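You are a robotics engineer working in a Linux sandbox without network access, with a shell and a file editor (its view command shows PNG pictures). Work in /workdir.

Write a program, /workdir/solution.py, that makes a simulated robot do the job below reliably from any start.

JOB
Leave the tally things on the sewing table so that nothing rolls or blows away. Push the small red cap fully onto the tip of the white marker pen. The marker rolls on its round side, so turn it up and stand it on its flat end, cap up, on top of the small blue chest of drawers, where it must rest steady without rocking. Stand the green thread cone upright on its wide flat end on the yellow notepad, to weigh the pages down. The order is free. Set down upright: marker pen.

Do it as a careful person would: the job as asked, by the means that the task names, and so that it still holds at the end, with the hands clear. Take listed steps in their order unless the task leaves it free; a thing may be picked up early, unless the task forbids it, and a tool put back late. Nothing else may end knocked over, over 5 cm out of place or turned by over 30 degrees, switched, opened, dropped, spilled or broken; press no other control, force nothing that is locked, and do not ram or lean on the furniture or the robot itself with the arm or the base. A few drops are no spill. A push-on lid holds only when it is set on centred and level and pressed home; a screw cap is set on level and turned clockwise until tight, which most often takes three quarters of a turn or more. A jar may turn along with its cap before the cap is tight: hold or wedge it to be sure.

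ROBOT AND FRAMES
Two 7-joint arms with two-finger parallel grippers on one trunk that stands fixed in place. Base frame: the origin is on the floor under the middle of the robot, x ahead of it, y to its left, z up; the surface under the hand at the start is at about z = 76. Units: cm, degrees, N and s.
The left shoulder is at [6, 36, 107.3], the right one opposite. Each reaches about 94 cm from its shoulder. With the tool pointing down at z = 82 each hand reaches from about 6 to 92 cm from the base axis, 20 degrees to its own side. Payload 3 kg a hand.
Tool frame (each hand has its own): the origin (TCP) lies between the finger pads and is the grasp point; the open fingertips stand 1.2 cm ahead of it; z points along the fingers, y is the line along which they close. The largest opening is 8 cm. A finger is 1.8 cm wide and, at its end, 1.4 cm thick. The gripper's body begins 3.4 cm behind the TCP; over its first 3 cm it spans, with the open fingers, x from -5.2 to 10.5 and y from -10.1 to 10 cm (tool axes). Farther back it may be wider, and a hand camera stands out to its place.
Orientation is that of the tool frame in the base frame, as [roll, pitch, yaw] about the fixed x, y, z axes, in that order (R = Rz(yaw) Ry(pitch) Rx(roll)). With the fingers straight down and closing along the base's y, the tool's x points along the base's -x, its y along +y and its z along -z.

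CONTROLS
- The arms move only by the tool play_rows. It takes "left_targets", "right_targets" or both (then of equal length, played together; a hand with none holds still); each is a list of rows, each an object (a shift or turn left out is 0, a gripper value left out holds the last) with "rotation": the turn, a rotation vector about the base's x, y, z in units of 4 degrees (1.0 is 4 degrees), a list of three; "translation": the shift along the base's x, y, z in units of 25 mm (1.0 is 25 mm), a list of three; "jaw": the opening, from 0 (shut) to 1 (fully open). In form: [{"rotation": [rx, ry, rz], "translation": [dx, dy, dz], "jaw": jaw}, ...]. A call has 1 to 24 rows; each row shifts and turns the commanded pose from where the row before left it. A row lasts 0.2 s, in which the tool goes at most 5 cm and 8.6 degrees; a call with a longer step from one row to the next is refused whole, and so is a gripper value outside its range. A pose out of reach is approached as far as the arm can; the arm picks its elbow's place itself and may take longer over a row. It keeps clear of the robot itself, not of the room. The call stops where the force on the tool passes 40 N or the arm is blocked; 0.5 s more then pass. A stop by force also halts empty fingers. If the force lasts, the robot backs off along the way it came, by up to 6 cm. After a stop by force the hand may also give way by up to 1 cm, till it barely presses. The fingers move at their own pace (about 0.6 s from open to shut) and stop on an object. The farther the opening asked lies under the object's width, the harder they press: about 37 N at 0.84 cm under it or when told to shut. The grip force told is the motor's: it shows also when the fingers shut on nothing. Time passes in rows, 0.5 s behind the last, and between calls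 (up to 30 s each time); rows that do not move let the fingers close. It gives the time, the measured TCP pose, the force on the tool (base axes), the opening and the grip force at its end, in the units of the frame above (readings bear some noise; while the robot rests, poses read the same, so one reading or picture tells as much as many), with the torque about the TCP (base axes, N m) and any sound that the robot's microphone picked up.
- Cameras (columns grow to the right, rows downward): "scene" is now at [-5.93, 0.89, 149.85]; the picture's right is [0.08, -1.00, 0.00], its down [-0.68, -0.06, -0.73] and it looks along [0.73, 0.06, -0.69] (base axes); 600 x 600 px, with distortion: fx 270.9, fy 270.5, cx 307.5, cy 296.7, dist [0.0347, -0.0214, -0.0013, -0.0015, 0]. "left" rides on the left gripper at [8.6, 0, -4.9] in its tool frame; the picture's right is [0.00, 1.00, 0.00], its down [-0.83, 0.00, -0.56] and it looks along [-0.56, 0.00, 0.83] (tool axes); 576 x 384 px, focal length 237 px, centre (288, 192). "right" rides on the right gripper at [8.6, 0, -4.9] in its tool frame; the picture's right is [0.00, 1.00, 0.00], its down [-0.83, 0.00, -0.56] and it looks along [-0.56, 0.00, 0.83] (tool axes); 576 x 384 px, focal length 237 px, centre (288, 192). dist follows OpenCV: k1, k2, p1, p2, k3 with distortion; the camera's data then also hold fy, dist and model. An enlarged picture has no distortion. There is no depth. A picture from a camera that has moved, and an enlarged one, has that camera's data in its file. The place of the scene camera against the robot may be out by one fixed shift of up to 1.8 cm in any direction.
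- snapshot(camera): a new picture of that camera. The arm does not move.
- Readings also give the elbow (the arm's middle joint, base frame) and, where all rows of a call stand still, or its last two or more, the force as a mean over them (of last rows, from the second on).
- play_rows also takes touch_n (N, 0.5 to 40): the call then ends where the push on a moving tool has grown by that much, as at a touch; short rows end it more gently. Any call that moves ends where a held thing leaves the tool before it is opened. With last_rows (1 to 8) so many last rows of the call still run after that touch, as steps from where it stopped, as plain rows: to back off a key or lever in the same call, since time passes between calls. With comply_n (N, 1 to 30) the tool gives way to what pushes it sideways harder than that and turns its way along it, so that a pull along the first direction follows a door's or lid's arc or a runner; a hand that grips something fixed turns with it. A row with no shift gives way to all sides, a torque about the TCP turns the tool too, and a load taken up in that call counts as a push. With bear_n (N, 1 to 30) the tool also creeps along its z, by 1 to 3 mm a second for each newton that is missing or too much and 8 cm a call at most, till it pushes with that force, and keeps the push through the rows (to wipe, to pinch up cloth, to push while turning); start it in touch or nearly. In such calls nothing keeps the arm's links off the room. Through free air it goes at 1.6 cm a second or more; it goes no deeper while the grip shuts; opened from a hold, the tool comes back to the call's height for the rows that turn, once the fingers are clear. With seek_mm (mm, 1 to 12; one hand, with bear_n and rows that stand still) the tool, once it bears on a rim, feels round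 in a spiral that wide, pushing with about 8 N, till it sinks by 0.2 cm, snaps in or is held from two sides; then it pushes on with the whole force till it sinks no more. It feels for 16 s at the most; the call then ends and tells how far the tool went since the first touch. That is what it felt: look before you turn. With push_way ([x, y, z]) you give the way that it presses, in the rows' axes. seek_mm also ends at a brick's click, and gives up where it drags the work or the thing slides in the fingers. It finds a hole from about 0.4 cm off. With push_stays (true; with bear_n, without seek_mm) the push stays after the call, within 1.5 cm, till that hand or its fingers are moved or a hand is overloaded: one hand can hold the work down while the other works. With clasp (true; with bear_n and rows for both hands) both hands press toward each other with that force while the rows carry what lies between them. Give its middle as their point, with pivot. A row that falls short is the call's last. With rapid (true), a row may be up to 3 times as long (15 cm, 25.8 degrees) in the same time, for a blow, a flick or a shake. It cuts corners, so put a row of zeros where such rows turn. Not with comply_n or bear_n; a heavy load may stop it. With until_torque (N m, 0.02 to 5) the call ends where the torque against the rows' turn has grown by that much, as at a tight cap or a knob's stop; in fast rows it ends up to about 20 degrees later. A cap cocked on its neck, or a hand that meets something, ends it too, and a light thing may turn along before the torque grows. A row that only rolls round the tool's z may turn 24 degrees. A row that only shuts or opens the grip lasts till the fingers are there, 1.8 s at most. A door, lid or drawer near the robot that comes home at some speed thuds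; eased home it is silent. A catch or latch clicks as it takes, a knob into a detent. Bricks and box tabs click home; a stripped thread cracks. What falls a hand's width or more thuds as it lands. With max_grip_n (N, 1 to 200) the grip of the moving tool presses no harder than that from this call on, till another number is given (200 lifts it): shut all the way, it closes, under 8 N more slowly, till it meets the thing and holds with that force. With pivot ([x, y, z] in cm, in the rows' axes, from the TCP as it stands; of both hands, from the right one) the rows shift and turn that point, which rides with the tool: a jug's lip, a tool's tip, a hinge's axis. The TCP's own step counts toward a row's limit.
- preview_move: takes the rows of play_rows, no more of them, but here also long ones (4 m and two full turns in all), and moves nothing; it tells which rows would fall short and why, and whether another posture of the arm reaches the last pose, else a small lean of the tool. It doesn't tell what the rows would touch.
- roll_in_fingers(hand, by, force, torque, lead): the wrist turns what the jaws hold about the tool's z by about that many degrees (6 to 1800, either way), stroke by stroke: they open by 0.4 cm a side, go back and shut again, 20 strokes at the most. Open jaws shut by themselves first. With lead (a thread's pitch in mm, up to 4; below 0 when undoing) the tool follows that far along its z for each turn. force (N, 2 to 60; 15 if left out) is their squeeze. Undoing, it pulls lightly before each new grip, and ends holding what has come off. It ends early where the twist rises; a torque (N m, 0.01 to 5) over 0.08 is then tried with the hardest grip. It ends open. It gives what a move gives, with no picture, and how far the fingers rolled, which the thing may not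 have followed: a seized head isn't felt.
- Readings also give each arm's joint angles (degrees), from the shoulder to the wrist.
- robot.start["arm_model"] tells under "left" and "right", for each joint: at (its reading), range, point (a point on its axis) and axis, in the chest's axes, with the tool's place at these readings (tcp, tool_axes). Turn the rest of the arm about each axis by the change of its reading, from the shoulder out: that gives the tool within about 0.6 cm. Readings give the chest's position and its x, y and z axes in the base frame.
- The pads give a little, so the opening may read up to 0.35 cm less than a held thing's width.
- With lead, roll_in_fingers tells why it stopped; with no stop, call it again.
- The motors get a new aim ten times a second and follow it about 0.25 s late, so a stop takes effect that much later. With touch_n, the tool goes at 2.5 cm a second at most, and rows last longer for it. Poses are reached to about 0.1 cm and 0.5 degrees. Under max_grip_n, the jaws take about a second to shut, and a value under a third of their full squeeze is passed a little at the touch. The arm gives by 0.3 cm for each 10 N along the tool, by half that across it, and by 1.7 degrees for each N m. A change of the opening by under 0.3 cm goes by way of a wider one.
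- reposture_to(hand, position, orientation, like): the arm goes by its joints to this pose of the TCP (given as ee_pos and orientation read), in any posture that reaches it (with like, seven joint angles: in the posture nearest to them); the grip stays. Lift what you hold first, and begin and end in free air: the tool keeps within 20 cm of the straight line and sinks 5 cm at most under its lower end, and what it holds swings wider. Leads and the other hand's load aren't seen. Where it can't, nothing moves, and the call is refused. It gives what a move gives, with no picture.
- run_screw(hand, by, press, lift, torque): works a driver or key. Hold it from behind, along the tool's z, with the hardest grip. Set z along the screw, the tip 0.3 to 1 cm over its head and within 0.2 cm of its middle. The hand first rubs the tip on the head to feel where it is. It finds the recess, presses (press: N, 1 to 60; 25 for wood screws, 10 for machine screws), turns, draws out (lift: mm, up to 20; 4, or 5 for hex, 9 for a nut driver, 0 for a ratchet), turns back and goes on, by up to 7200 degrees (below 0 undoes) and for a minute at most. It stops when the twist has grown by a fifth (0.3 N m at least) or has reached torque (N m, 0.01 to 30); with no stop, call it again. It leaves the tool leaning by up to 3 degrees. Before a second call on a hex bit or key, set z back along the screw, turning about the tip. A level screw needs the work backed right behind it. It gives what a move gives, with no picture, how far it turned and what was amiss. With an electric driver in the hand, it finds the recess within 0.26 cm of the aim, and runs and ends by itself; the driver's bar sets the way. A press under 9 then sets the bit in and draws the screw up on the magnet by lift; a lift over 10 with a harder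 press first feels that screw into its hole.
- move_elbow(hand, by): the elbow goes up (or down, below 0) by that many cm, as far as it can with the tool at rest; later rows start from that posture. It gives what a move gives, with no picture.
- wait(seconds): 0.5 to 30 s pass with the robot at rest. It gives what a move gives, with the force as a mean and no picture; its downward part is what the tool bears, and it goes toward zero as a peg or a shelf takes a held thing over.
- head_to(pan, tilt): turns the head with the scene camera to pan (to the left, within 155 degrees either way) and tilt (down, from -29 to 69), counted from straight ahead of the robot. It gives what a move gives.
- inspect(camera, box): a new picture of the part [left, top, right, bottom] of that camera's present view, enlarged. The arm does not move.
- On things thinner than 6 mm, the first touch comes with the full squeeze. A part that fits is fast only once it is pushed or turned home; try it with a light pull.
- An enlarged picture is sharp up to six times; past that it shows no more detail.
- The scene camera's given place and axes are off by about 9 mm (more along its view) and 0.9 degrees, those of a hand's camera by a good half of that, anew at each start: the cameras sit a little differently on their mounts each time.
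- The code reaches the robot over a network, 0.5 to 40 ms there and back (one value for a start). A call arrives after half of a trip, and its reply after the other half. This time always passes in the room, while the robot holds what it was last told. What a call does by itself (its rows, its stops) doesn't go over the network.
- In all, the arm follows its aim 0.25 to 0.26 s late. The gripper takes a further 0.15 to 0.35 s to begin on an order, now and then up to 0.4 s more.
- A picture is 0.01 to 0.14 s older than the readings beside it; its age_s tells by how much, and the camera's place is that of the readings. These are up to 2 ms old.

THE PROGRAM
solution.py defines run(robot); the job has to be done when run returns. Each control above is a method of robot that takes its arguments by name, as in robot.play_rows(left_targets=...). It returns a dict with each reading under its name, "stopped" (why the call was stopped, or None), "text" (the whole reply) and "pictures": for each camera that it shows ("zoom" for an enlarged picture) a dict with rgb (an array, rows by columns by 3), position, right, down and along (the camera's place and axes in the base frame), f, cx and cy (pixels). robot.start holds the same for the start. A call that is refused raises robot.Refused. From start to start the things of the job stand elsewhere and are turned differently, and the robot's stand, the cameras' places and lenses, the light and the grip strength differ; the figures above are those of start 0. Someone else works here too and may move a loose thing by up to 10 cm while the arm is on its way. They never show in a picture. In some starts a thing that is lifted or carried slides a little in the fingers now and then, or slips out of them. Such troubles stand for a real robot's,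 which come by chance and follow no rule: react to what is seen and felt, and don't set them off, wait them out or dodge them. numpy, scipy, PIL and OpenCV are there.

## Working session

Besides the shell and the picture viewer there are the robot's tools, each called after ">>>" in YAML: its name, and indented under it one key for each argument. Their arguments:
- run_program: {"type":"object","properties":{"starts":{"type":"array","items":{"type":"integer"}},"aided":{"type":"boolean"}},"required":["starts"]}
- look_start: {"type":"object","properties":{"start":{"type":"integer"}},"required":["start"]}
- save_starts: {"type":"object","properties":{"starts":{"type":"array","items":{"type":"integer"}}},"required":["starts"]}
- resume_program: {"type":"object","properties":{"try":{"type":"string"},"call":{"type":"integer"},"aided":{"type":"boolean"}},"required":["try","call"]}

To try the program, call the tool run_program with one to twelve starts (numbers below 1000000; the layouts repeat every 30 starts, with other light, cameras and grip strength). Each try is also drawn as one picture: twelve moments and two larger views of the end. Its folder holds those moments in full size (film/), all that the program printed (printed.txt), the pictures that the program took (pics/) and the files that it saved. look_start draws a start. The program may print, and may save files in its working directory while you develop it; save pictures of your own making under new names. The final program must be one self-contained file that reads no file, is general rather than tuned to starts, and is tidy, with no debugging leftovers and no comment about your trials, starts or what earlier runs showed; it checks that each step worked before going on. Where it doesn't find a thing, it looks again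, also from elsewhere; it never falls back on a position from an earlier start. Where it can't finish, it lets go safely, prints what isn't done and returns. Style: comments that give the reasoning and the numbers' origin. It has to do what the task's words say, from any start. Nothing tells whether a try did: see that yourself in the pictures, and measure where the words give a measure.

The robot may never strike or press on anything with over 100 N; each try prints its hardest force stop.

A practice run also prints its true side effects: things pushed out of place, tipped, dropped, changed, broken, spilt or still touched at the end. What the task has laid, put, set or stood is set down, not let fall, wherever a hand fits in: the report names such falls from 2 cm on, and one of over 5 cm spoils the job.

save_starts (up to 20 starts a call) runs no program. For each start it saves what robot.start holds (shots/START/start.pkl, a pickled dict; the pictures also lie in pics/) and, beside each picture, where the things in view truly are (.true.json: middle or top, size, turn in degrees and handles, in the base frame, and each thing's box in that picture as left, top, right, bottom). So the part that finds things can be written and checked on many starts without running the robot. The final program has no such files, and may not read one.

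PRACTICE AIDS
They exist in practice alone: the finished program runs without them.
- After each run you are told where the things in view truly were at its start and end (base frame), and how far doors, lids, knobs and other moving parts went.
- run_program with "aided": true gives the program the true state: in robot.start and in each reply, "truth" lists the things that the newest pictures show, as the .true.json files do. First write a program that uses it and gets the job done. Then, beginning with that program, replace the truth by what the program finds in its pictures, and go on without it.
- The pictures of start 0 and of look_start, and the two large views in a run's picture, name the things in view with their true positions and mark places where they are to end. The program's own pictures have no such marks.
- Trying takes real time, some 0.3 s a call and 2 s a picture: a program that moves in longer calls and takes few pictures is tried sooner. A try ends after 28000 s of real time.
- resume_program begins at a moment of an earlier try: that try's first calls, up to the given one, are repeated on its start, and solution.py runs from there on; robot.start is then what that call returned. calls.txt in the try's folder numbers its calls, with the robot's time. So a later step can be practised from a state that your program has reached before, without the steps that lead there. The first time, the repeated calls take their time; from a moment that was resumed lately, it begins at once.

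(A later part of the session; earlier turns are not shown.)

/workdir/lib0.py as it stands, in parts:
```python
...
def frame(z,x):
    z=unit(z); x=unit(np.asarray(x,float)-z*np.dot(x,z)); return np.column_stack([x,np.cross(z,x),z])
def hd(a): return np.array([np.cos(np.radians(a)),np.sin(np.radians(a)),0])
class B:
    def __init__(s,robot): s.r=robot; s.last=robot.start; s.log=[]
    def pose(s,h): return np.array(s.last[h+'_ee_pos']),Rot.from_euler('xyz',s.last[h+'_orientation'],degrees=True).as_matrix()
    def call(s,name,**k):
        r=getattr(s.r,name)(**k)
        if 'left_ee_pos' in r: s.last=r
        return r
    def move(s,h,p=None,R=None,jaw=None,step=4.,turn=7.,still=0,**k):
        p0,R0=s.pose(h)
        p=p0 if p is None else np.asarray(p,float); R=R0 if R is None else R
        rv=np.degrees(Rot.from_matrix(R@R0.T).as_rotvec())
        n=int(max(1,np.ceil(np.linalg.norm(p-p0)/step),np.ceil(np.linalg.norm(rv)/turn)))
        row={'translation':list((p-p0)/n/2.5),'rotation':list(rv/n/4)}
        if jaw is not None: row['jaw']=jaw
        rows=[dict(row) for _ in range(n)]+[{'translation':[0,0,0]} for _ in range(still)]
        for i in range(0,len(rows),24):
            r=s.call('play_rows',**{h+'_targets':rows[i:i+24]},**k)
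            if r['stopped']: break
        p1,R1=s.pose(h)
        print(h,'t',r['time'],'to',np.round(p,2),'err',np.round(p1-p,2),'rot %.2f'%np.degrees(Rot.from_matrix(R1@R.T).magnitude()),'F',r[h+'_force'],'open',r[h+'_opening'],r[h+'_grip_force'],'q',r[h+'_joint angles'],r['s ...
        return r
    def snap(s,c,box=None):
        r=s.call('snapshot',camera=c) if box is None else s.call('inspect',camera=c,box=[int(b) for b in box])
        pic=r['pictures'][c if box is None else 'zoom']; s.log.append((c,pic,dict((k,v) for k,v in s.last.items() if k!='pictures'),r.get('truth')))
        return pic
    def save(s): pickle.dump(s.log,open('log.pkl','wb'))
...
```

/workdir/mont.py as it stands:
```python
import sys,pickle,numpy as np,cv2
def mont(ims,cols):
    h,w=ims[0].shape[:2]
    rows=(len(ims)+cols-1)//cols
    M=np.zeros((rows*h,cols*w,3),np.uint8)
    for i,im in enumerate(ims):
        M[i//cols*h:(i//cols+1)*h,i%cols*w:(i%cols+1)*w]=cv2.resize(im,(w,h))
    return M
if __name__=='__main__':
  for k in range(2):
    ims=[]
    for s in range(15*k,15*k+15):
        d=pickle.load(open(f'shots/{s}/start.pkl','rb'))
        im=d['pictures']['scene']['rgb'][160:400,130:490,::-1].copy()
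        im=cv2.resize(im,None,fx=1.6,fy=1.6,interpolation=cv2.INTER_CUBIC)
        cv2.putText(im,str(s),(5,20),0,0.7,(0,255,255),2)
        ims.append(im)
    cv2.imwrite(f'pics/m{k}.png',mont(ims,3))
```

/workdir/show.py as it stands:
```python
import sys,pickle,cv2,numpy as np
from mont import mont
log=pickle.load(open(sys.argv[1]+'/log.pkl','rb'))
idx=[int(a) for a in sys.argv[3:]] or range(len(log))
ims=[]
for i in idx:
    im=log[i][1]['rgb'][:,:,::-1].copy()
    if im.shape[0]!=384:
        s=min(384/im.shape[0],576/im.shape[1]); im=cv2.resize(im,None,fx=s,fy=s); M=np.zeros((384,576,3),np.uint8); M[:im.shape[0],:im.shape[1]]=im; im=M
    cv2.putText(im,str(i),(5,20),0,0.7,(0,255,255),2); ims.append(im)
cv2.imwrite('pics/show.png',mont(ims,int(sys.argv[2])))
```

View /workdir/pics/show.png

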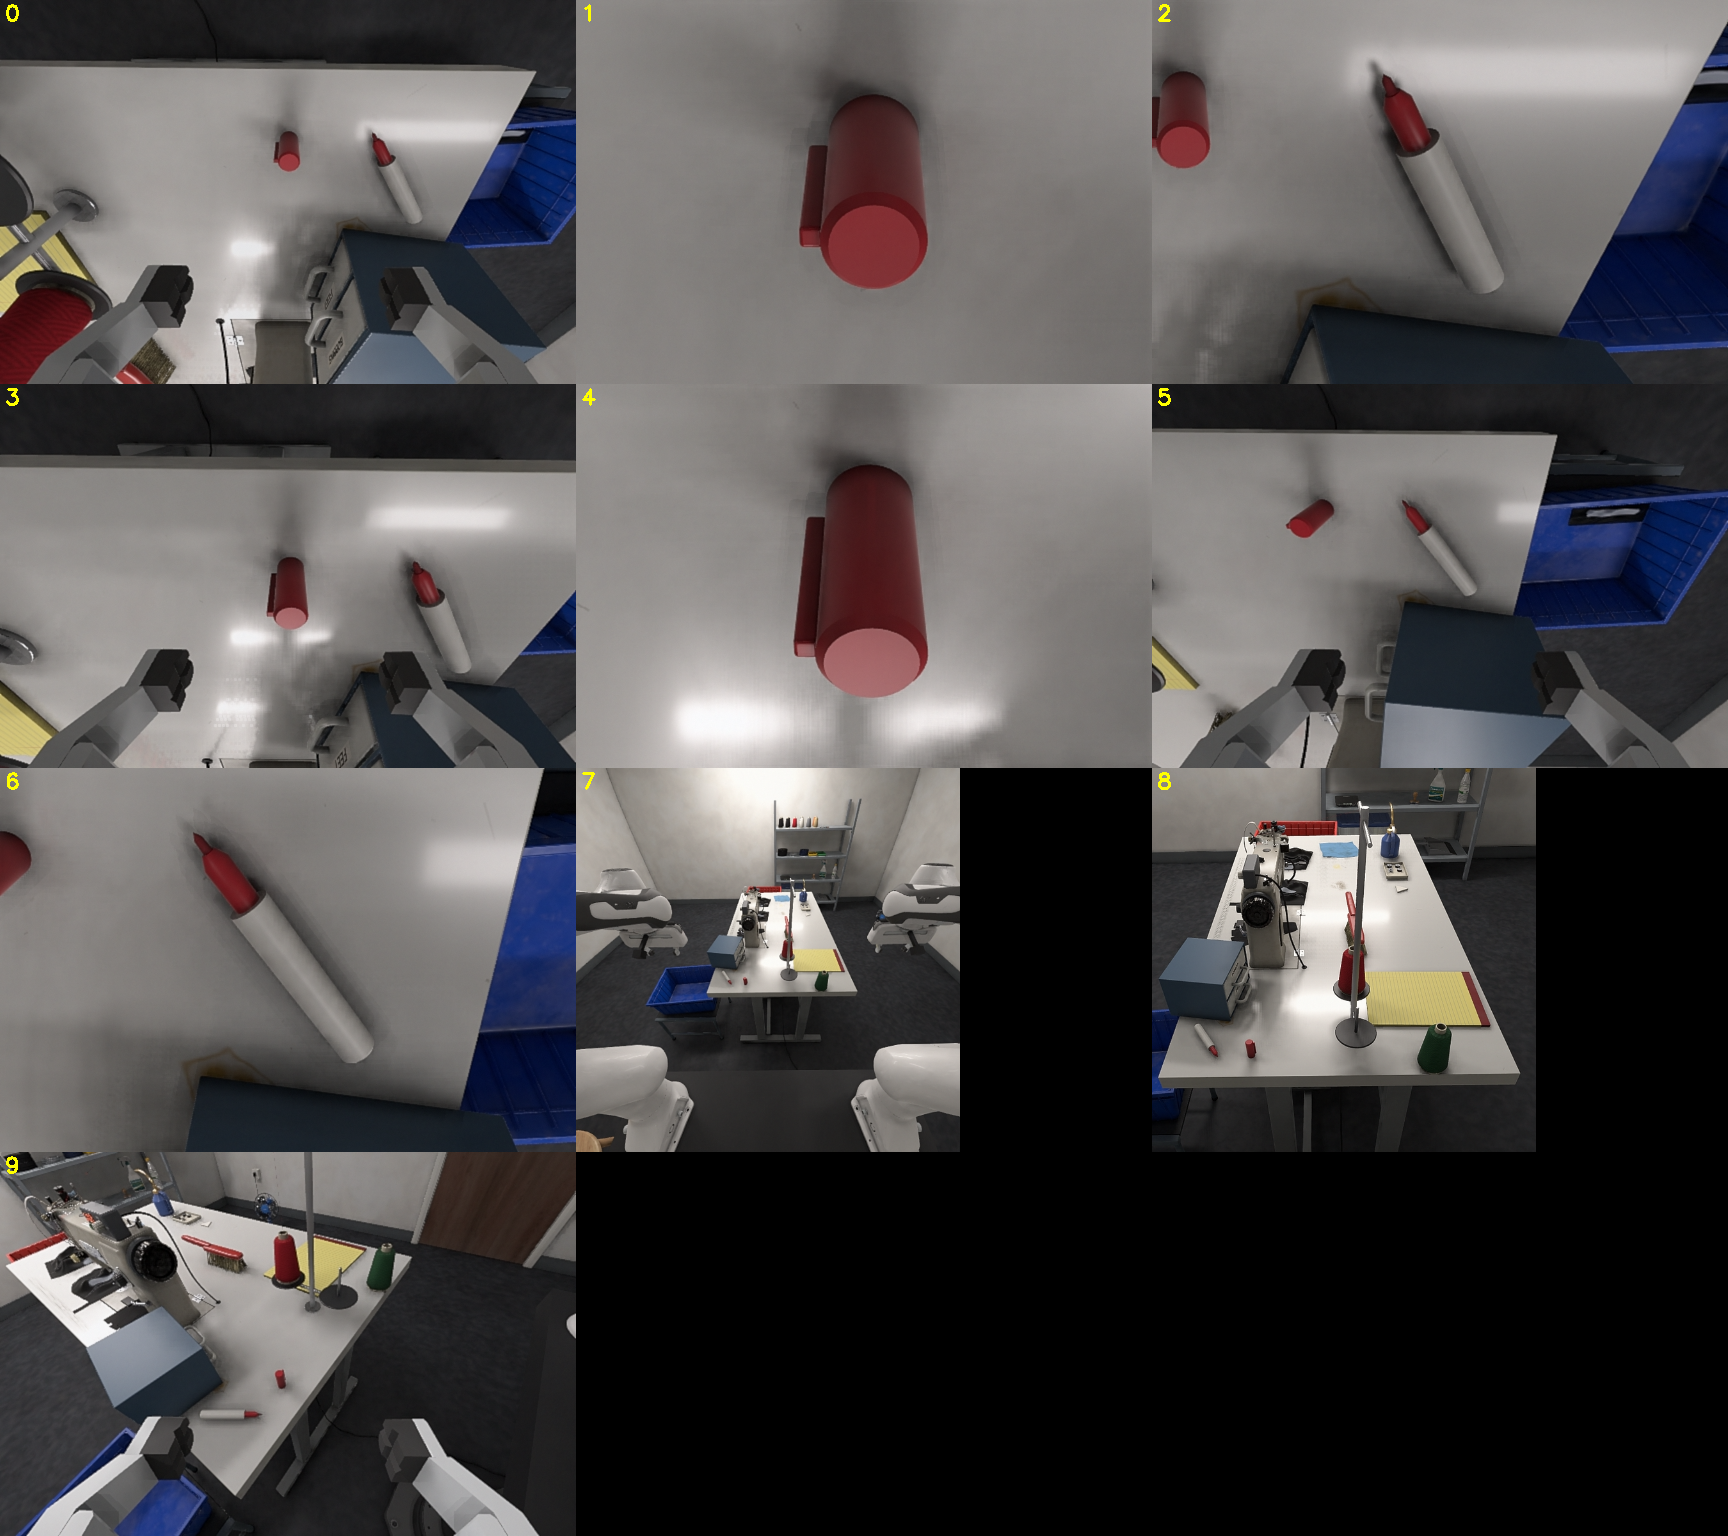

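```bash
cd /workdir; python3 - <<'E'
import pickle,numpy as np
from scipy.spatial.transform import Rotation as Rot
for s in range(0,40,4):
    d=pickle.load(open(f'shots/{s}/start.pkl','rb'))
    for h in ['left','right']:
        p=d['pictures'][h]; R=Rot.from_euler('xyz',d[h+'_orientation'],degrees=True).as_matrix()
        print(s,h,np.round(R.T@(p['position']-d[h+'_ee_pos']),2),np.round(R.T@p['along'],3),np.round(R.T@p['right'],3),p['f'],p['cx'],p['cy'],p['rgb'].shape,'dist' in p, d[h+'_opening'])
    p=d['pictures']['scene']; print('   ',p['f'],p['cx'],p['cy'],p['dist'])
E
cat lib0.py > solution.py; cat >> solution.py <<'E'
def tr(b,n):
    return [t for t in b.last['truth'] if t['name']==n]
def run(robot):
    b=B(robot)
    T={t['name']:t for t in robot.start['truth']}
    cap=np.array(T['marker cap']['centre']); pen=np.array(T['marker pen']['centre'])
    u=hd(T['marker pen']['yaw']+90)
    a=np.radians(12)
    G=frame(-Z*np.cos(a)-u*np.sin(a),u)
    g=pen-u*0.3+[0,0,0.6]
    b.move('left',g+[0,0,10],G,jaw=0.5)
    b.snap('left')
    b.move('left',g,G,touch_n=5)
    b.snap('left')
    b.move('left',jaw=0,still=4)
    b.snap('left')
    b.move('left',g+[0,0,14],G)
    b.snap('left'); print(tr(b,'marker pen'))
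    d=hd(290)
    S=frame(d*np.cos(a)-Z*np.sin(a),Z)
    s=np.array([58,26,76+5.8])
    b.move('left',s+[0,0,10],S,turn=5)
    b.snap('left'); print(tr(b,'marker pen'))
    b.snap('scene',[200,250,320,370])
    b.move('left',s+[0,0,1.5],S)
    r=b.move('left',s+[0,0,-1],S,touch_n=2,step=0.2); print(r['text'][-300:])
    b.snap('left'); print(tr(b,'marker pen'))
    b.move('left',jaw=0.6,still=4)
    b.snap('left'); print(tr(b,'marker pen'))
    p,R=b.pose('left')
    b.move('left',p-d*8+Z*3)
    b.snap('left'); print(tr(b,'marker pen'))
    b.move('left',p-d*8+Z*18)
    D=frame(-Z,[0,-1,0])
    b.move('left',cap+[0,0,22],D)
    b.snap('left'); print(tr(b,'marker pen'))
    b.save()
E
```

```text
0 left [ 8.65 -0.06 -4.92] [-0.564  0.001  0.826] [ 0.002  1.    -0.   ] 236.8 288.0 192.0 (384, 576, 3) False 7.99
0 right [ 8.67 -0.06 -4.92] [-0.564  0.001  0.826] [ 0.     1.    -0.001] 236.8 288.0 192.0 (384, 576, 3) False 7.96
    270.9 307.5 296.7 [ 0.0347 -0.0214 -0.0013 -0.0015  0.    ]
4 left [ 8.6   0.03 -4.93] [-0.562  0.002  0.827] [-0.     1.    -0.002] 236.8 288.0 192.0 (384, 576, 3) False 8.0
4 right [ 8.59  0.09 -4.95] [-0.562  0.002  0.827] [ 0.     1.    -0.002] 236.8 288.0 192.0 (384, 576, 3) False 8.0
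    291.5 307.5 296.7 [ 0.0347 -0.0214 -0.0013 -0.0015  0.    ]
8 left [ 8.62  0.07 -4.93] [-0.562 -0.002  0.827] [-0.001  1.     0.001] 236.8 288.0 192.0 (384, 576, 3) False 7.98
8 right [ 8.44  0.12 -4.73] [-0.562 -0.002  0.827] [-0.001  1.     0.001] 236.8 288.0 192.0 (384, 576, 3) False 8.02
    270.5 307.5 296.7 [ 0.0347 -0.0214 -0.0013 -0.0015  0.    ]
12 left [ 8.61 -0.05 -4.95] [-0.563 -0.001  0.827] [-0.     1.     0.002] 236.8 288.0 192.0 (384, 576, 3) False 7.99
12 right [ 8.66 -0.08 -4.96] [-0.563 -0.002  0.827] [0.    1.    0.002] 236.8 288.0 192.0 (384, 576, 3) False 8.02
    313.2 307.5 296.7 [ 0.0347 -0.0214 -0.0013 -0.0015  0.    ]
16 left [ 8.64  0.06 -4.93] [-0.562  0.001  0.828] [-0.     1.    -0.001] 236.8 288.0 192.0 (384, 576, 3) False 7.99
16 right [ 8.57  0.12 -4.98] [-0.561  0.001  0.828] [-0.     1.    -0.001] 236.8 288.0 192.0 (384, 576, 3) False 7.99
    312.2 307.5 296.7 [ 0.0347 -0.0214 -0.0013 -0.0015  0.    ]
20 left [ 8.52 -0.03 -4.95] [-0.562 -0.002  0.827] [-0.001  1.     0.001] 236.8 288.0 192.0 (384, 576, 3) False 8.0
20 right [ 8.56 -0.05 -4.93] [-0.562 -0.002  0.827] [-0.001  1.     0.001] 236.8 288.0 192.0 (384, 576, 3) False 8.03
    318.2 307.5 296.7 [ 0.0347 -0.0214 -0.0013 -0.0015  0.    ]
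24 left [ 8.57  0.05 -4.96] [-0.563  0.001  0.826] [ 0.001  1.    -0.001] 236.8 288.0 192.0 (384, 576, 3) False 8.0
24 right [ 8.49  0.07 -4.96] [-0.563  0.001  0.827] [-0.001  1.    -0.001] 236.8 288.0 192.0 (384, 576, 3) False 8.0
    300.6 307.5 296.7 [ 0.0347 -0.0214 -0.0013 -0.0015  0.    ]
28 left [ 8.63 -0.06 -4.94] [-0.564 -0.     0.826] [-0.001  1.    -0.001] 236.8 288.0 192.0 (384, 576, 3) False 7.99
28 right [ 8.61 -0.07 -4.94] [-0.563 -0.     0.826] [-0.001  1.    -0.   ] 236.8 288.0 192.0 (384, 576, 3) False 8.0
    279.8 307.5 296.7 [ 0.0347 -0.0214 -0.0013 -0.0015  0.    ]
32 left [ 8.7   0.05 -4.93] [-0.562  0.     0.827] [-0.001  1.    -0.001] 236.8 288.0 192.0 (384, 576, 3) False 7.99
32 right [ 8.67  0.1  -4.94] [-0.562  0.     0.827] [-0.001  1.    -0.001] 236.8 288.0 192.0 (384, 576, 3) False 7.98
    277.0 307.5 296.7 [ 0.0347 -0.0214 -0.0013 -0.0015  0.    ]
36 left [ 8.64  0.07 -4.93] [-0.562  0.001  0.827] [-0.     1.    -0.001] 236.8 288.0 192.0 (384, 576, 3) False 8.04
36 right [ 8.63  0.1  -4.96] [-0.562  0.     0.827] [-0.     1.    -0.001] 236.8 288.0 192.0 (384, 576, 3) False 8.0
    278.7 307.5 296.7 [ 0.0347 -0.0214 -0.0013 -0.0015  0.    ]
```

>>> run_program:
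  starts: [0]
  aided: true

```text
start 0: the program ran to its end; ended at 26 s after 21 calls; force stops 0; side effects: none; picture: runs/005_start0/film.png
truly, at the start (base frame, cm): marker pen middle [61.9, 25.9, 76.9], turned 124.0 degrees; small parts chest middle [79.3, 28.1, 82.1], turned -99.0 degrees; green thread cone middle [54.9, -26.2, 82.0], turned -90.0 degrees; tally pad middle [77.0, -28.2, 76.4], turned 179.0 degrees; red thread cone middle [73.5, -9.0, 89.0], turned 180.0 degrees; marker cap middle [58.0, 14.8, 78.3], turned 180.0 degrees; upper parts drawer middle [79.2, 27.3, 83.7], slid to 0.0 (shut 0.0, open 11.0); lower parts drawer middle [79.2, 27.3, 77.9], slid to 0.0 (shut 0.0, open 11.0); handwheel middle [88.3, 14.5, 96.2], turned to 0.0 degrees (shut 0.0, open 360.0); stitch length dial middle [96.5, 20.6, 92.8], turned to -15.0 degrees (shut -105.0, open 105.0)
truly, at the end (base frame, cm): marker pen middle [58.1, 25.5, 82.1], turned -100.0 degrees; small parts chest middle [79.3, 28.1, 82.1], turned -99.0 degrees; green thread cone middle [54.9, -26.2, 82.0], turned -90.0 degrees; tally pad middle [77.0, -28.2, 76.4], turned 179.0 degrees; marker cap middle [58.0, 14.8, 78.3], turned 180.0 degrees; red thread cone middle [73.5, -9.0, 89.0], turned 180.0 degrees; upper parts drawer middle [79.2, 27.3, 83.7], slid to 0.0 (shut 0.0, open 11.0); handwheel middle [88.3, 14.5, 96.2], turned to 0.0 degrees (shut 0.0, open 360.0); lower parts drawer middle [79.2, 27.3, 77.9], slid to 0.0 (shut 0.0, open 11.0); reverse lever middle [96.3, 21.0, 86.8], turned to -0.0 degrees (shut 0.0, open 25.0)
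truly, parts that move: upper parts drawer slides from 0 (shut) to 110 (open) mm: 0 at the start, 0 to 0 on the way, 0 at the end; lower parts drawer slides from 0 (shut) to 110 (open) mm: 0 at the start, 0 to 0 on the way, 0 at the end; handwheel turns from 0 (shut) to 360 (open) degrees: 0 at the start, 0 to 0 on the way, 0 at the end; stitch length dial turns from -105 (shut) to 105 (open) degrees: -15 at the start, -15 to -15 on the way, -15 at the end; reverse lever turns from 0 (shut) to 25 (open) degrees: -0 at the start, -0 to -0 on the way, -0 at the end; power switch turns from -40 (shut) to 40 (open) degrees: 40 at the start, 40 to 40 on the way, 40 at the end
25.5, 14.2, 68.3] None
left t 9.7 to [62.15 26.07 91.5 ] err [ 0.06  0.07 -0.1 ] rot 0.20 F [0.0, -0.1, 0.2] open 1.64 37.1 q [9.1, 13.7, 1.6, 128.7, -17.5, 30.0, 59.2] None
[{'name': 'marker pen', 'centre': [62.0, 26.0, 90.9], 'size': [1.8, 1.8, 12.2], 'yaw': 124.0, 'tilt': 90, 'foot_top_z': [89.7, 92.1]}]
left t 14.9 to [58.  26.  91.8] err [ 0.16 -0.08  0.11] rot 0.32 F [0.3, 0.1, -0.8] open 1.64 36.7 q [-24.4, 19.5, 16.7, 134.7, 92.1, 69.3, 26.8] None
[{'name': 'marker pen', 'centre': [58.3, 25.5, 92.2], 'size': [1.8, 1.8, 12.2], 'yaw': -100.0, 'tilt': 0, 'foot_top_z': [86.1, 98.3]}]
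left t 16.1 to [58.  26.  83.3] err [ 0.02 -0.09  0.21] rot 0.22 F [0.6, 0.1, -0.1] open 1.64 37.1 q [-25.3, 33.1, 17.1, 129.8, 92.3, 66.9, 17.8] None
left t 18.6 to [58.  26.  80.8] err [0.06 0.08 1.02] rot 0.16 F [0.2, -0.2, 0.4] open 1.64 36.8 q [-25.1, 35.9, 16.6, 128.4, 92.0, 66.8, 16.5] stopped in row 10 (left hand): the force on the tool changed by as much as was asked; the commanded pose now lies on the row's line, as far along as the tool got
-100.0]
chest position: [-0.03, -0.02, 107.32]
chest axes: [[1.0, 0.0, 0.0], [0.0, 1.0, 0.0], [0.0, 0.0, 1.0]]
head pan, tilt: [4.9, 43.3]
stopped in row 10 (left hand): the force on the tool changed by as much as was asked; the commanded pose now lies on the row's line, as far along as the tool got
[{'name': 'marker pen', 'centre': [58.2, 25.6, 82.1], 'size': [1.8, 1.8, 12.2], 'yaw': -100.0, 'tilt': 0, 'foot_top_z': [76.0, 88.2]}]
left t 20.7 to [58.06 26.08 81.82] err [-0.08 -0.1   0.02] rot 0.10 F [0.4, 0.4, -0.6] open 4.82 0.1 q [-25.0, 35.8, 16.7, 128.6, 92.2, 66.7, 16.3] None
[{'name': 'marker pen', 'centre': [58.1, 25.5, 82.1], 'size': [1.8, 1.8, 12.2], 'yaw': -100.0, 'tilt': 0, 'foot_top_z': [76.0, 88.2]}]
left t 22.0 to [55.24 33.5  84.84] err [0.1  0.05 0.07] rot 0.00 F [-0.4, 0.3, -0.2] open 4.82 0.0 q [-31.0, 29.3, 12.0, 132.5, 83.8, 73.1, 19.4] None
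[{'name': 'marker pen', 'centre': [58.1, 25.5, 82.1], 'size': [1.8, 1.8, 12.2], 'yaw': -100.0, 'tilt': 0, 'foot_top_z': [76.0, 88.2]}]
left t 23.4 to [55.24 33.5  99.84] err [-0.1  -0.01  0.01] rot 0.23 F [0.7, -0.5, 0.7] open 4.82 0.0 q [-31.8, 5.8, 12.6, 139.3, 82.8, 78.5, 35.8] None
left t 26.3 to [ 58.   14.8 100.3] err [ 0.09  0.11 -0.03] rot 0.52 F [0.0, 0.7, -0.4] open 4.82 0.0 q [-8.3, 7.9, 31.0, 120.4, -4.7, 53.0, 115.6] None
[{'name': 'marker pen', 'centre': [58.1, 25.5, 82.1], 'size': [1.8, 1.8, 12.2], 'yaw': -100.0, 'tilt': 0, 'foot_top_z': [76.0, 88.2]}]
```

```bash
cd /workdir; head -4 runs/005_start0/printed.txt; python3 show.py runs/005_start0 4
```

```text
left t 1.8 to [62.15 26.07 87.5 ] err [-0.2   0.12  0.09] rot 0.39 F [0.6, 0.0, 0.5] open 3.99 0.1 q [9.2, 18.2, 1.1, 128.7, -20.3, 26.2, 62.1] None
left t 6.4 to [62.15 26.07 77.5 ] err [ 0.04 -0.16 -0.09] rot 0.30 F [0.6, 1.2, 0.6] open 3.99 0.1 q [13.5, 32.7, -4.2, 125.5, -25.7, 14.5, 68.6] None
left t 8.3 to [62.19 25.91 77.41] err [-0.02 -0.02  0.01] rot 0.36 F [0.1, 0.6, 0.3] open 1.64 37.3 q [13.1, 32.6, -3.9, 125.6, -25.5, 14.2, 68.3] None
left t 9.7 to [62.15 26.07 91.5 ] err [ 0.06  0.07 -0.1 ] rot 0.20 F [0.0, -0.1, 0.2] open 1.64 37.1 q [9.1, 13.7, 1.6, 128.7, -17.5, 30.0, 59.2] None
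```

View /workdir/pics/show.png

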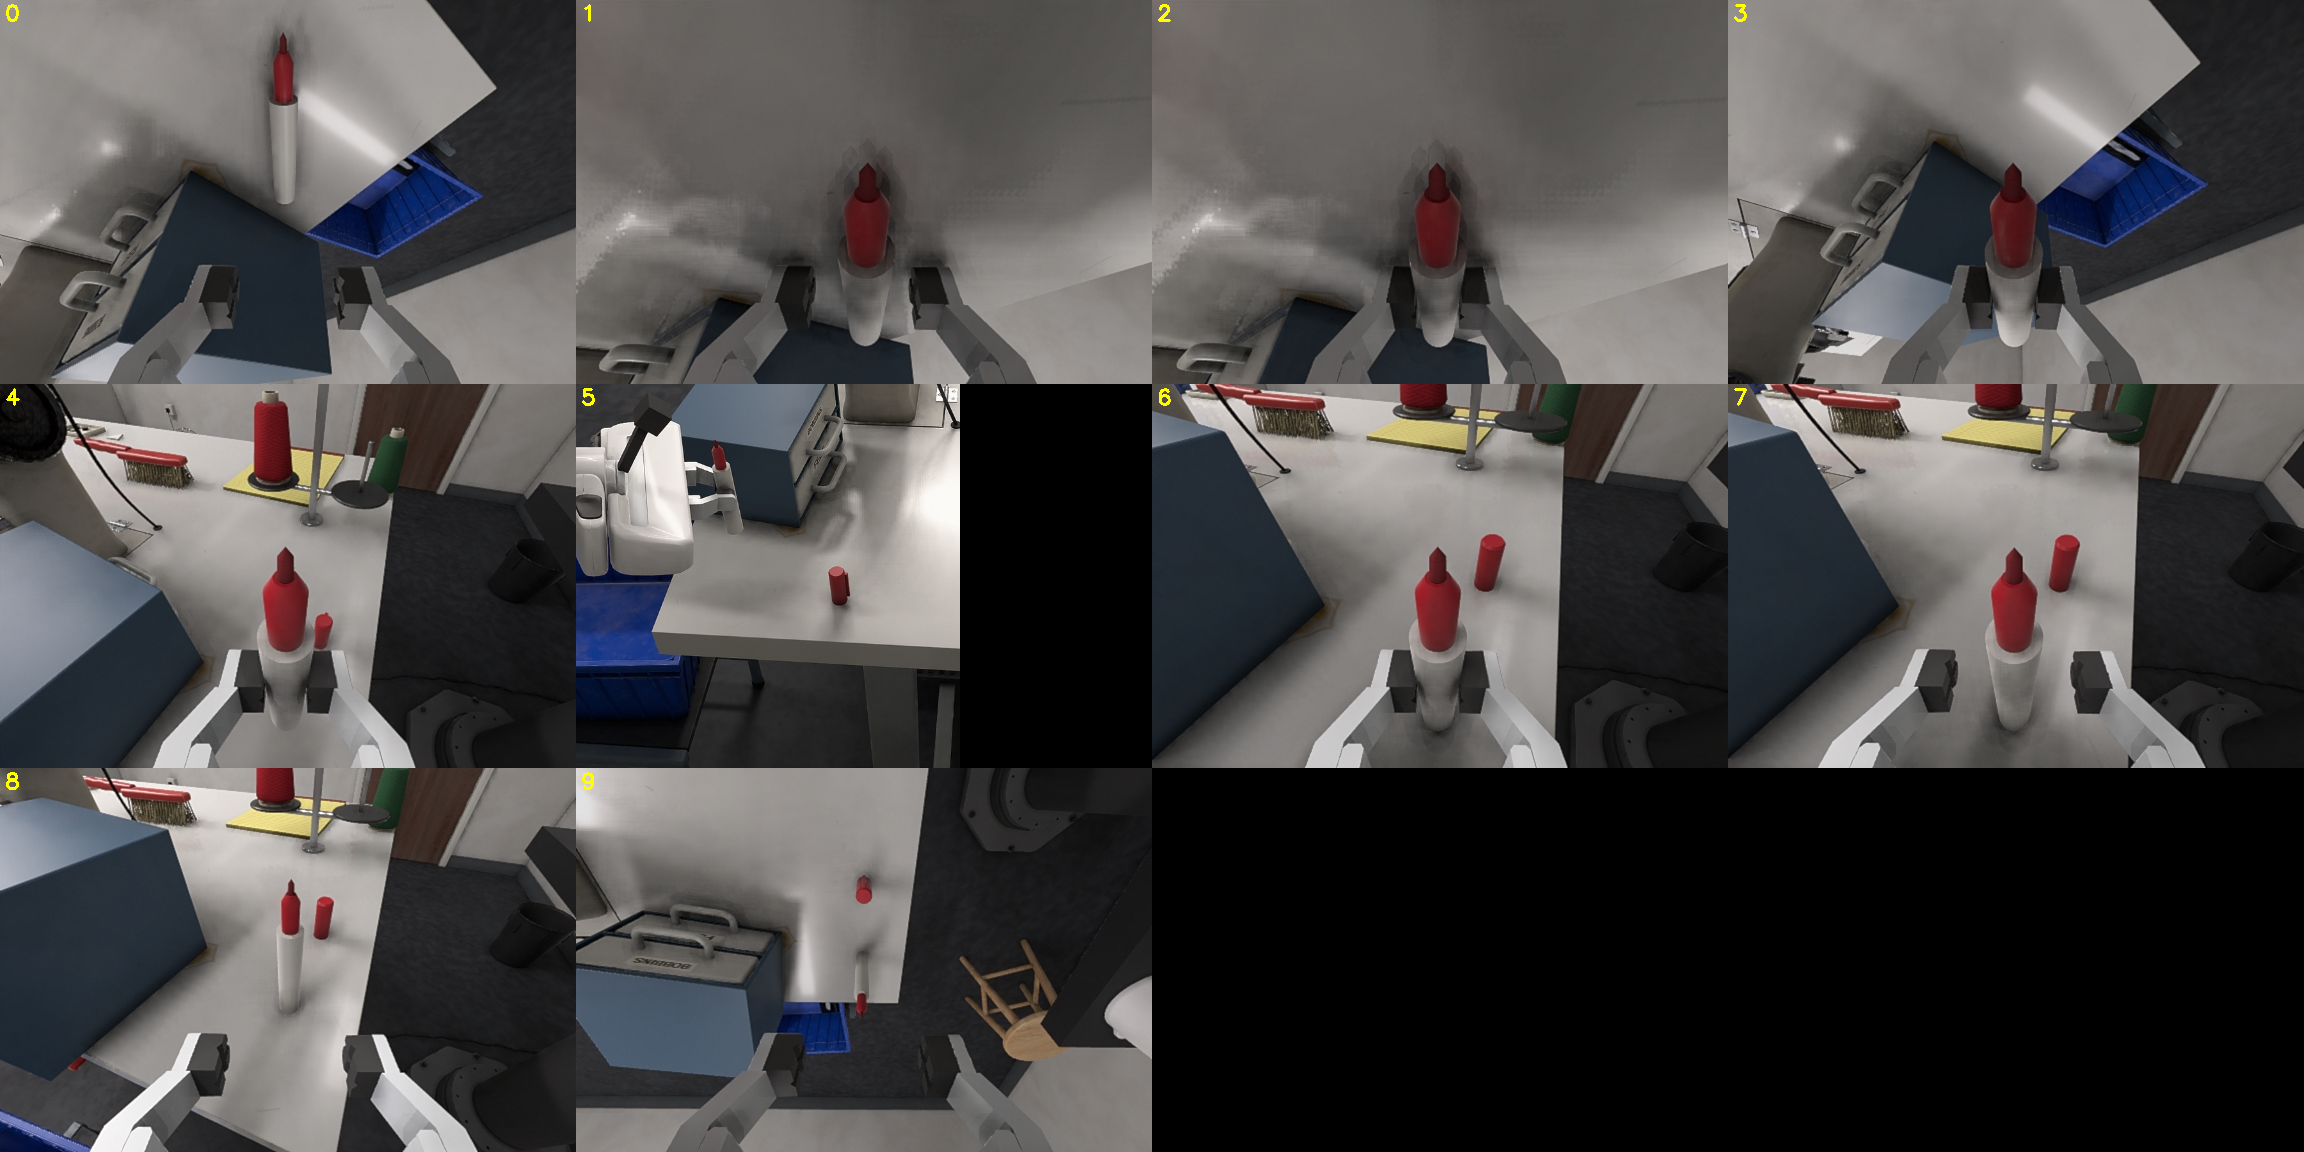

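```bash
cd /workdir; python3 - <<'E'
import pickle,numpy as np
from scipy.spatial.transform import Rotation as Rot
log=pickle.load(open('runs/005_start0/log.pkl','rb'))
for c,p,d,t in log:
    if c=='left':
        h=c;R=Rot.from_euler('xyz',d[h+'_orientation'],degrees=True).as_matrix()
        print(np.round(R.T@(p['position']-d[h+'_ee_pos']),2),np.round(R.T@p['along'],4),np.round(R.T@p['right'],4),d[h+'_ee_pos'],d[h+'_orientation'])
E
cat lib0.py > solution.py; cat >> solution.py <<'E'
def tr(b,n):
    return [(t['centre'],t['yaw'],t['tilt']) for t in b.last['truth'] if t['name'] in n]
N=['marker pen','marker cap']
def run(robot):
    b=B(robot)
    cap=np.array([58,14.8,78.3]); pen=np.array([58.1,25.5,82.1])
    D=frame(-Z,[0,-1,0])
    b.move('left',cap+[0,0,8],D,jaw=0.5)
    b.snap('left')
    b.move('left',[58,14.8,79.3],D)
    b.snap('left')
    b.move('left',jaw=0,still=4)
    b.snap('left'); print(tr(b,N))
    b.move('left',[58,14.8,93],D)
    b.move('left',[58.1,25.5,93],D)
    b.snap('left'); print(tr(b,N))
    b.move('left',[58.1,25.5,89.5],D,step=0.5)
    b.snap('left'); print(tr(b,N))
    for i in range(22):
        r=b.call('play_rows',left_targets=[{'translation':[0,0,-0.15/2.5]},{},{}])
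        print(r['left_ee_pos'],r['left_force'],r['left_wrist_torque'],tr(b,N),[ (k,v) for k,v in r.items() if 'sound' in k or 'hear' in k],r['stopped'])
        if r['left_force'][2]>28: break
    print(r['text'])
    b.snap('left'); print(tr(b,N))
    b.move('left',[58.1,25.5,93],D,step=1)
    b.snap('left'); print(tr(b,N))
    b.save()
E
```

```text
[ 8.61 -0.03 -4.92] [-5.637e-01  7.000e-04  8.260e-01] [ 4.000e-04  9.999e-01 -5.000e-04] [61.95, 26.19, 87.59] [179.7, 11.8, -145.9]
[ 8.66 -0.   -4.93] [-0.563   0.0009  0.8264] [ 1.3e-03  1.0e+00 -2.0e-04] [62.19, 25.91, 77.41] [-180.0, 12.3, -146.0]
[ 8.66 -0.02 -4.92] [-5.637e-01  5.000e-04  8.258e-01] [ 0.001  1.    -0.   ] [62.17, 25.89, 77.42] [-179.7, 12.1, -146.0]
[ 8.67  0.   -4.92] [-5.646e-01 -5.000e-04  8.253e-01] [9.0e-04 1.0e+00 1.3e-03] [62.21, 26.14, 91.4] [-179.8, 12.0, -146.0]
[ 8.63  0.08 -4.88] [-0.5622 -0.0027  0.8269] [-0.0017  1.      0.0021] [58.16, 25.92, 91.91] [-179.9, -77.9, -70.4]
[ 8.66  0.05 -4.86] [-0.5618 -0.0025  0.8273] [-0.0016  1.      0.002 ] [58.06, 26.08, 81.82] [-179.4, -77.9, -70.6]
[ 8.63  0.07 -4.86] [-5.621e-01 -7.000e-04  8.271e-01] [-1.7e-03  1.0e+00 -2.0e-04] [57.98, 25.98, 81.84] [-179.3, -77.9, -70.6]
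[ 8.63  0.02 -4.85] [-0.5622 -0.0013  0.827 ] [-1.6e-03  1.0e+00  6.0e-04] [55.34, 33.55, 84.91] [-179.3, -77.9, -70.6]
[ 8.72  0.05 -4.92] [-0.5636 -0.0013  0.8261] [3.0e-04 1.0e+00 1.6e-03] [58.09, 14.91, 100.27] [179.7, -0.3, -89.7]
```

>>> resume_program:
  try: "runs/005_start0"
  call: 21
  aided: true

```text
start 0: the program ran to its end; ended at 43 s after 18 calls; force stops 0; side effects: marker/cap is still touched; picture: runs/006_start0/film.png
truly, at the start (base frame, cm): marker pen middle [61.9, 25.9, 76.9], turned 124.0 degrees; small parts chest middle [79.3, 28.1, 82.1], turned -99.0 degrees; green thread cone middle [54.9, -26.2, 82.0], turned -90.0 degrees; tally pad middle [77.0, -28.2, 76.4], turned 179.0 degrees; red thread cone middle [73.5, -9.0, 89.0], turned 180.0 degrees; marker cap middle [58.0, 14.8, 78.3], turned 180.0 degrees; upper parts drawer middle [79.2, 27.3, 83.7], slid to 0.0 (shut 0.0, open 11.0); lower parts drawer middle [79.2, 27.3, 77.9], slid to 0.0 (shut 0.0, open 11.0); handwheel middle [88.3, 14.5, 96.2], turned to 0.0 degrees (shut 0.0, open 360.0); stitch length dial middle [96.5, 20.6, 92.8], turned to -15.0 degrees (shut -105.0, open 105.0)
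truly, at the end (base frame, cm): marker pen middle [58.2, 25.5, 82.1], turned -100.0 degrees; small parts chest middle [79.3, 28.1, 82.1], turned -99.0 degrees; green thread cone middle [54.9, -26.2, 82.0], turned -90.0 degrees; tally pad middle [77.0, -28.2, 76.4], turned 179.0 degrees; marker cap middle [57.7, 25.7, 90.7], turned 180.0 degrees; upper parts drawer middle [79.2, 27.3, 83.7], slid to 0.0 (shut 0.0, open 11.0); red thread cone middle [73.5, -9.0, 89.0], turned 180.0 degrees; lower parts drawer middle [79.2, 27.3, 77.9], slid to 0.0 (shut 0.0, open 11.0); handwheel middle [88.3, 14.5, 96.2], turned to 0.0 degrees (shut 0.0, open 360.0); reverse lever middle [96.3, 21.0, 86.8], turned to -0.0 degrees (shut 0.0, open 25.0)
truly, parts that move: upper parts drawer slides from 0 (shut) to 110 (open) mm: 0 at the start, 0 to 0 on the way, 0 at the end; lower parts drawer slides from 0 (shut) to 110 (open) mm: 0 at the start, 0 to 0 on the way, 0 at the end; handwheel turns from 0 (shut) to 360 (open) degrees: 0 at the start, 0 to 0 on the way, 0 at the end; stitch length dial turns from -105 (shut) to 105 (open) degrees: -15 at the start, -15 to -15 on the way, -15 at the end; reverse lever turns from 0 (shut) to 25 (open) degrees: -0 at the start, -0 to -0 on the way, -0 at the end
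, 26.8, 118.1] None
left t 32.1 to [57.88 14.75 79.16] err [ 0.01  0.03 -0.02] rot 0.00 F [0.5, 0.6, 0.9] open 1.78 36.9 q [14.7, 30.1, 6.9, 123.7, -8.3, 26.8, 118.2] None
[([58.1, 25.6, 82.1], -100.0, 0), ([57.9, 14.8, 78.4], 180.0, 0)]
left t 33.5 to [58.  14.8 93. ] err [-0.16 -0.08  0.01] rot 0.10 F [0.0, 0.5, -0.6] open 1.78 36.3 q [20.8, 12.8, 1.5, 124.3, -0.5, 42.8, 112.8] None
left t 34.8 to [58.1 25.5 93. ] err [0.15 0.06 0.01] rot 0.14 F [-0.5, 0.2, 0.5] open 1.78 36.5 q [14.0, 8.9, -2.7, 130.1, 0.5, 41.0, 101.1] None
[([58.1, 25.6, 82.1], -100.0, 0), ([58.2, 25.6, 92.2], 180.0, 0)]
left t 36.9 to [58.1 25.5 89.5] err [ 0.19 -0.14  0.85] rot 0.54 F [-0.4, -0.1, 17.5] open 1.78 37.1 q [14.0, 11.9, -2.5, 130.8, 1.0, 36.8, 100.7] None
[([58.2, 25.5, 82.1], -100.0, 1), ([58.3, 25.4, 89.6], 180.0, 0)]
[58.34, 25.33, 90.35] [-0.7, -0.9, 19.4] [-0.07, 0.04, 0.01] [([58.2, 25.5, 82.1], -100.0, 1), ([58.3, 25.3, 89.6], 180.0, 1)] [] None
[58.44, 25.34, 90.33] [-0.4, -1.0, 24.9] [-0.05, 0.11, 0.01] [([58.3, 25.5, 82.1], -100.0, 2), ([58.4, 25.3, 89.6], 180.0, 1)] [] None
[58.55, 25.35, 90.34] [-0.3, -0.9, 27.1] [-0.05, 0.13, 0.03] [([58.3, 25.4, 82.1], -100.0, 2), ([58.6, 25.3, 89.5], 180.0, 1)] [] None
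[58.5, 25.27, 90.32] [-0.6, 0.7, 29.8] [-0.02, 0.14, 0.0] [([58.3, 25.4, 82.1], -100.0, 2), ([58.5, 25.3, 89.5], 180.0, 1)] [] None
time: 41.5
left_ee_pos: [58.5, 25.27, 90.32]
left_orientation: [-179.3, -0.3, -90.0]
left_force: [-0.6, 0.7, 29.8]
left_mean force: [-0.67, 0.05, 28.82]
left_wrist_torque: [-0.02, 0.14, 0.0]
left_opening: 1.78
left_grip_force: 37.3
left_joint angles: [14.0, 12.2, -2.5, 130.5, 1.2, 36.5, 100.7]
left_elbow: [20.59, 32.58, 136.31]
right_ee_pos: [57.25, -20.12, 103.08]
right_orientation: [-180.0, 0.0, -180.0]
right_force: [0.8, 0.0, -0.1]
right_mean force: [0.01, 0.02, 0.13]
right_wrist_torque: [0.0, -0.02, 0.0]
right_opening: 7.96
right_grip_force: 0.1
right_joint angles: [12.8, 0.7, 4.4, 123.9, -0.1, 55.3, 17.3]
right_elbow: [14.47, -33.46, 138.8]
left joints allow a turn about the tool's z of: [350.0, -20.0]
chest position: [-0.05, -0.02, 107.29]
chest axes: [[1.0, 0.0, 0.0006], [0.0, 1.0, 0.0002], [-0.0006, -0.0002, 1.0]]
head pan, tilt: [4.9, 43.3]
[([58.3, 25.4, 82.1], -100.0, 2), ([58.5, 25.3, 89.5], 180.0, 1)]
left t 42.8 to [58.1 25.5 93. ] err [-0.44  0.17 -1.53] rot 0.73 F [-0.6, -0.1, 0.7] open 1.78 37.2 q [14.1, 10.0, -2.8, 131.1, 0.6, 39.6, 100.9] None
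[([58.3, 25.5, 82.1], -100.0, 1), ([57.6, 25.7, 90.7], 180.0, 1)]
```

```bash
cd /workdir; python3 show.py runs/006_start0 4; python3 -c "
import cv2
im=cv2.imread('pics/show.png'); import numpy as np
t=[im[(i//4)*384+170:(i//4)*384+384,(i%4)*576+190:(i%4)*576+390] for i in [2,3,4,5,6]]
cv2.imwrite('pics/show.png',cv2.resize(np.hstack(t),None,fx=2,fy=2,interpolation=cv2.INTER_CUBIC))"
```

```text
(no output)
```

View /workdir/pics/show.png

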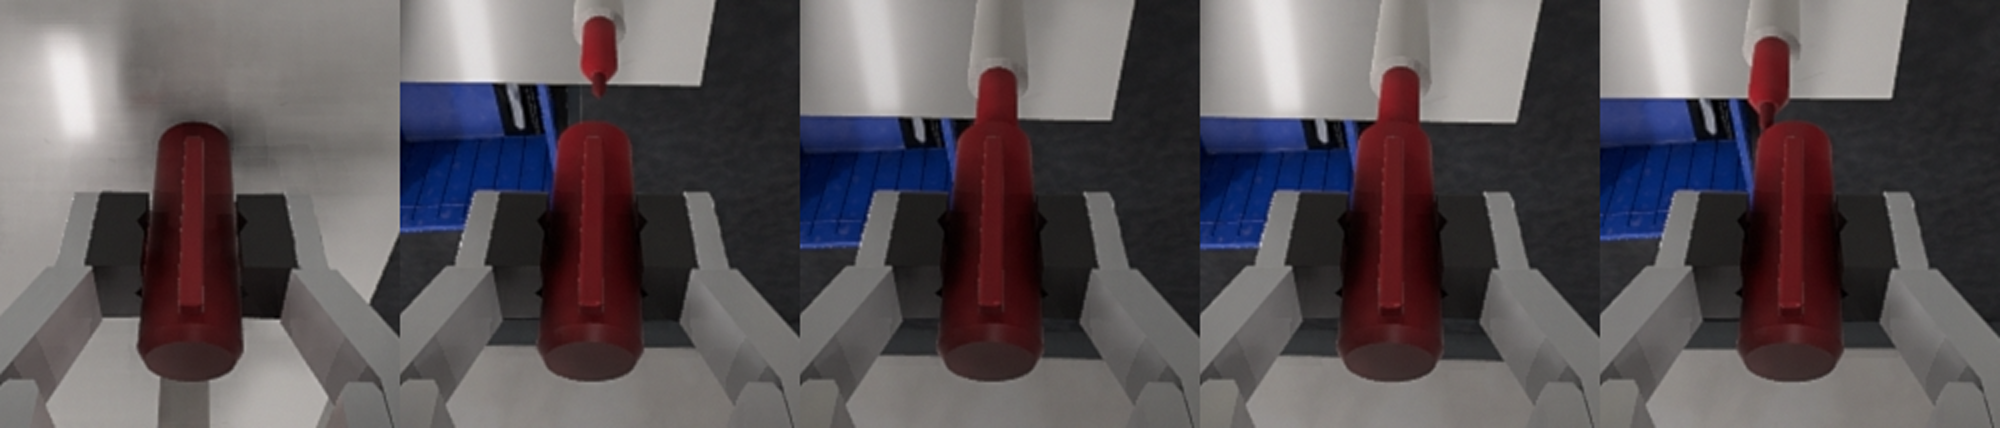

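```bash
cd /workdir; python3 - <<'E'
s=open('lib0.py').read()
s=s.replace("s.last=robot.start; s.log=[]","s.last=robot.start; s.log=[]; s.cmd={}; s.quiet=False")
s=s.replace("        p0,R0=s.pose(h)\n","        p0,R0=s.cmd.get(h) or s.pose(h)\n")
s=s.replace("        p1,R1=s.pose(h)\n        print(","        p1,R1=s.pose(h)\n        s.cmd[h]=(p1,R1) if r['stopped'] else (p,R)\n        if not s.quiet: print(")
open('lib0.py','w').write(s)
E
cat lib0.py > solution.py; cat >> solution.py <<'E'
def tr(b,n):
    return [(t['centre'],t['tilt']) for t in b.last['truth'] if t['name'] in n]
N=['marker pen','marker cap']
def run(robot):
    b=B(robot); b.quiet=True
    cap=np.array([58,14.8,78.3]); pen=np.array([58.1,25.5,82.1])
    D=frame(-Z,[0,-1,0])
    b.move('left',cap+[0,0,8],D,jaw=0.5)
    b.move('left',[58,14.8,79.3],D)
    b.move('left',jaw=0,still=4)
    b.move('left',[58,14.8,93],D)
    b.move('left',[58.1,25.5,93],D)
    for dx,dy in [(0,0),(0,.1),(0,-.1),(.1,0),(-.1,0),(.1,.1),(-.1,-.1),(.1,-.1),(-.1,.1),(0,.2),(0,-.2),(.2,0),(-.2,0),(0,.3),(0,-.3)]:
        b.move('left',[58.1+dx,25.5+dy,92.2],D)
        b.snap('left',[228,200,348,280])
        a=tr(b,N); e=b.pose('left')[0]
        r=b.move('left',[58.1+dx,25.5+dy,88.5],D,touch_n=2,step=0.25)
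        print((dx,dy),e,a,'->',r['left_ee_pos'],r['left_force'],tr(b,N),bool(r['stopped']))
        p=b.cmd['left'][0]
        b.move('left',[p[0],p[1],92.2],D,step=1)
    b.save()
E
```

```text
(no output)
```

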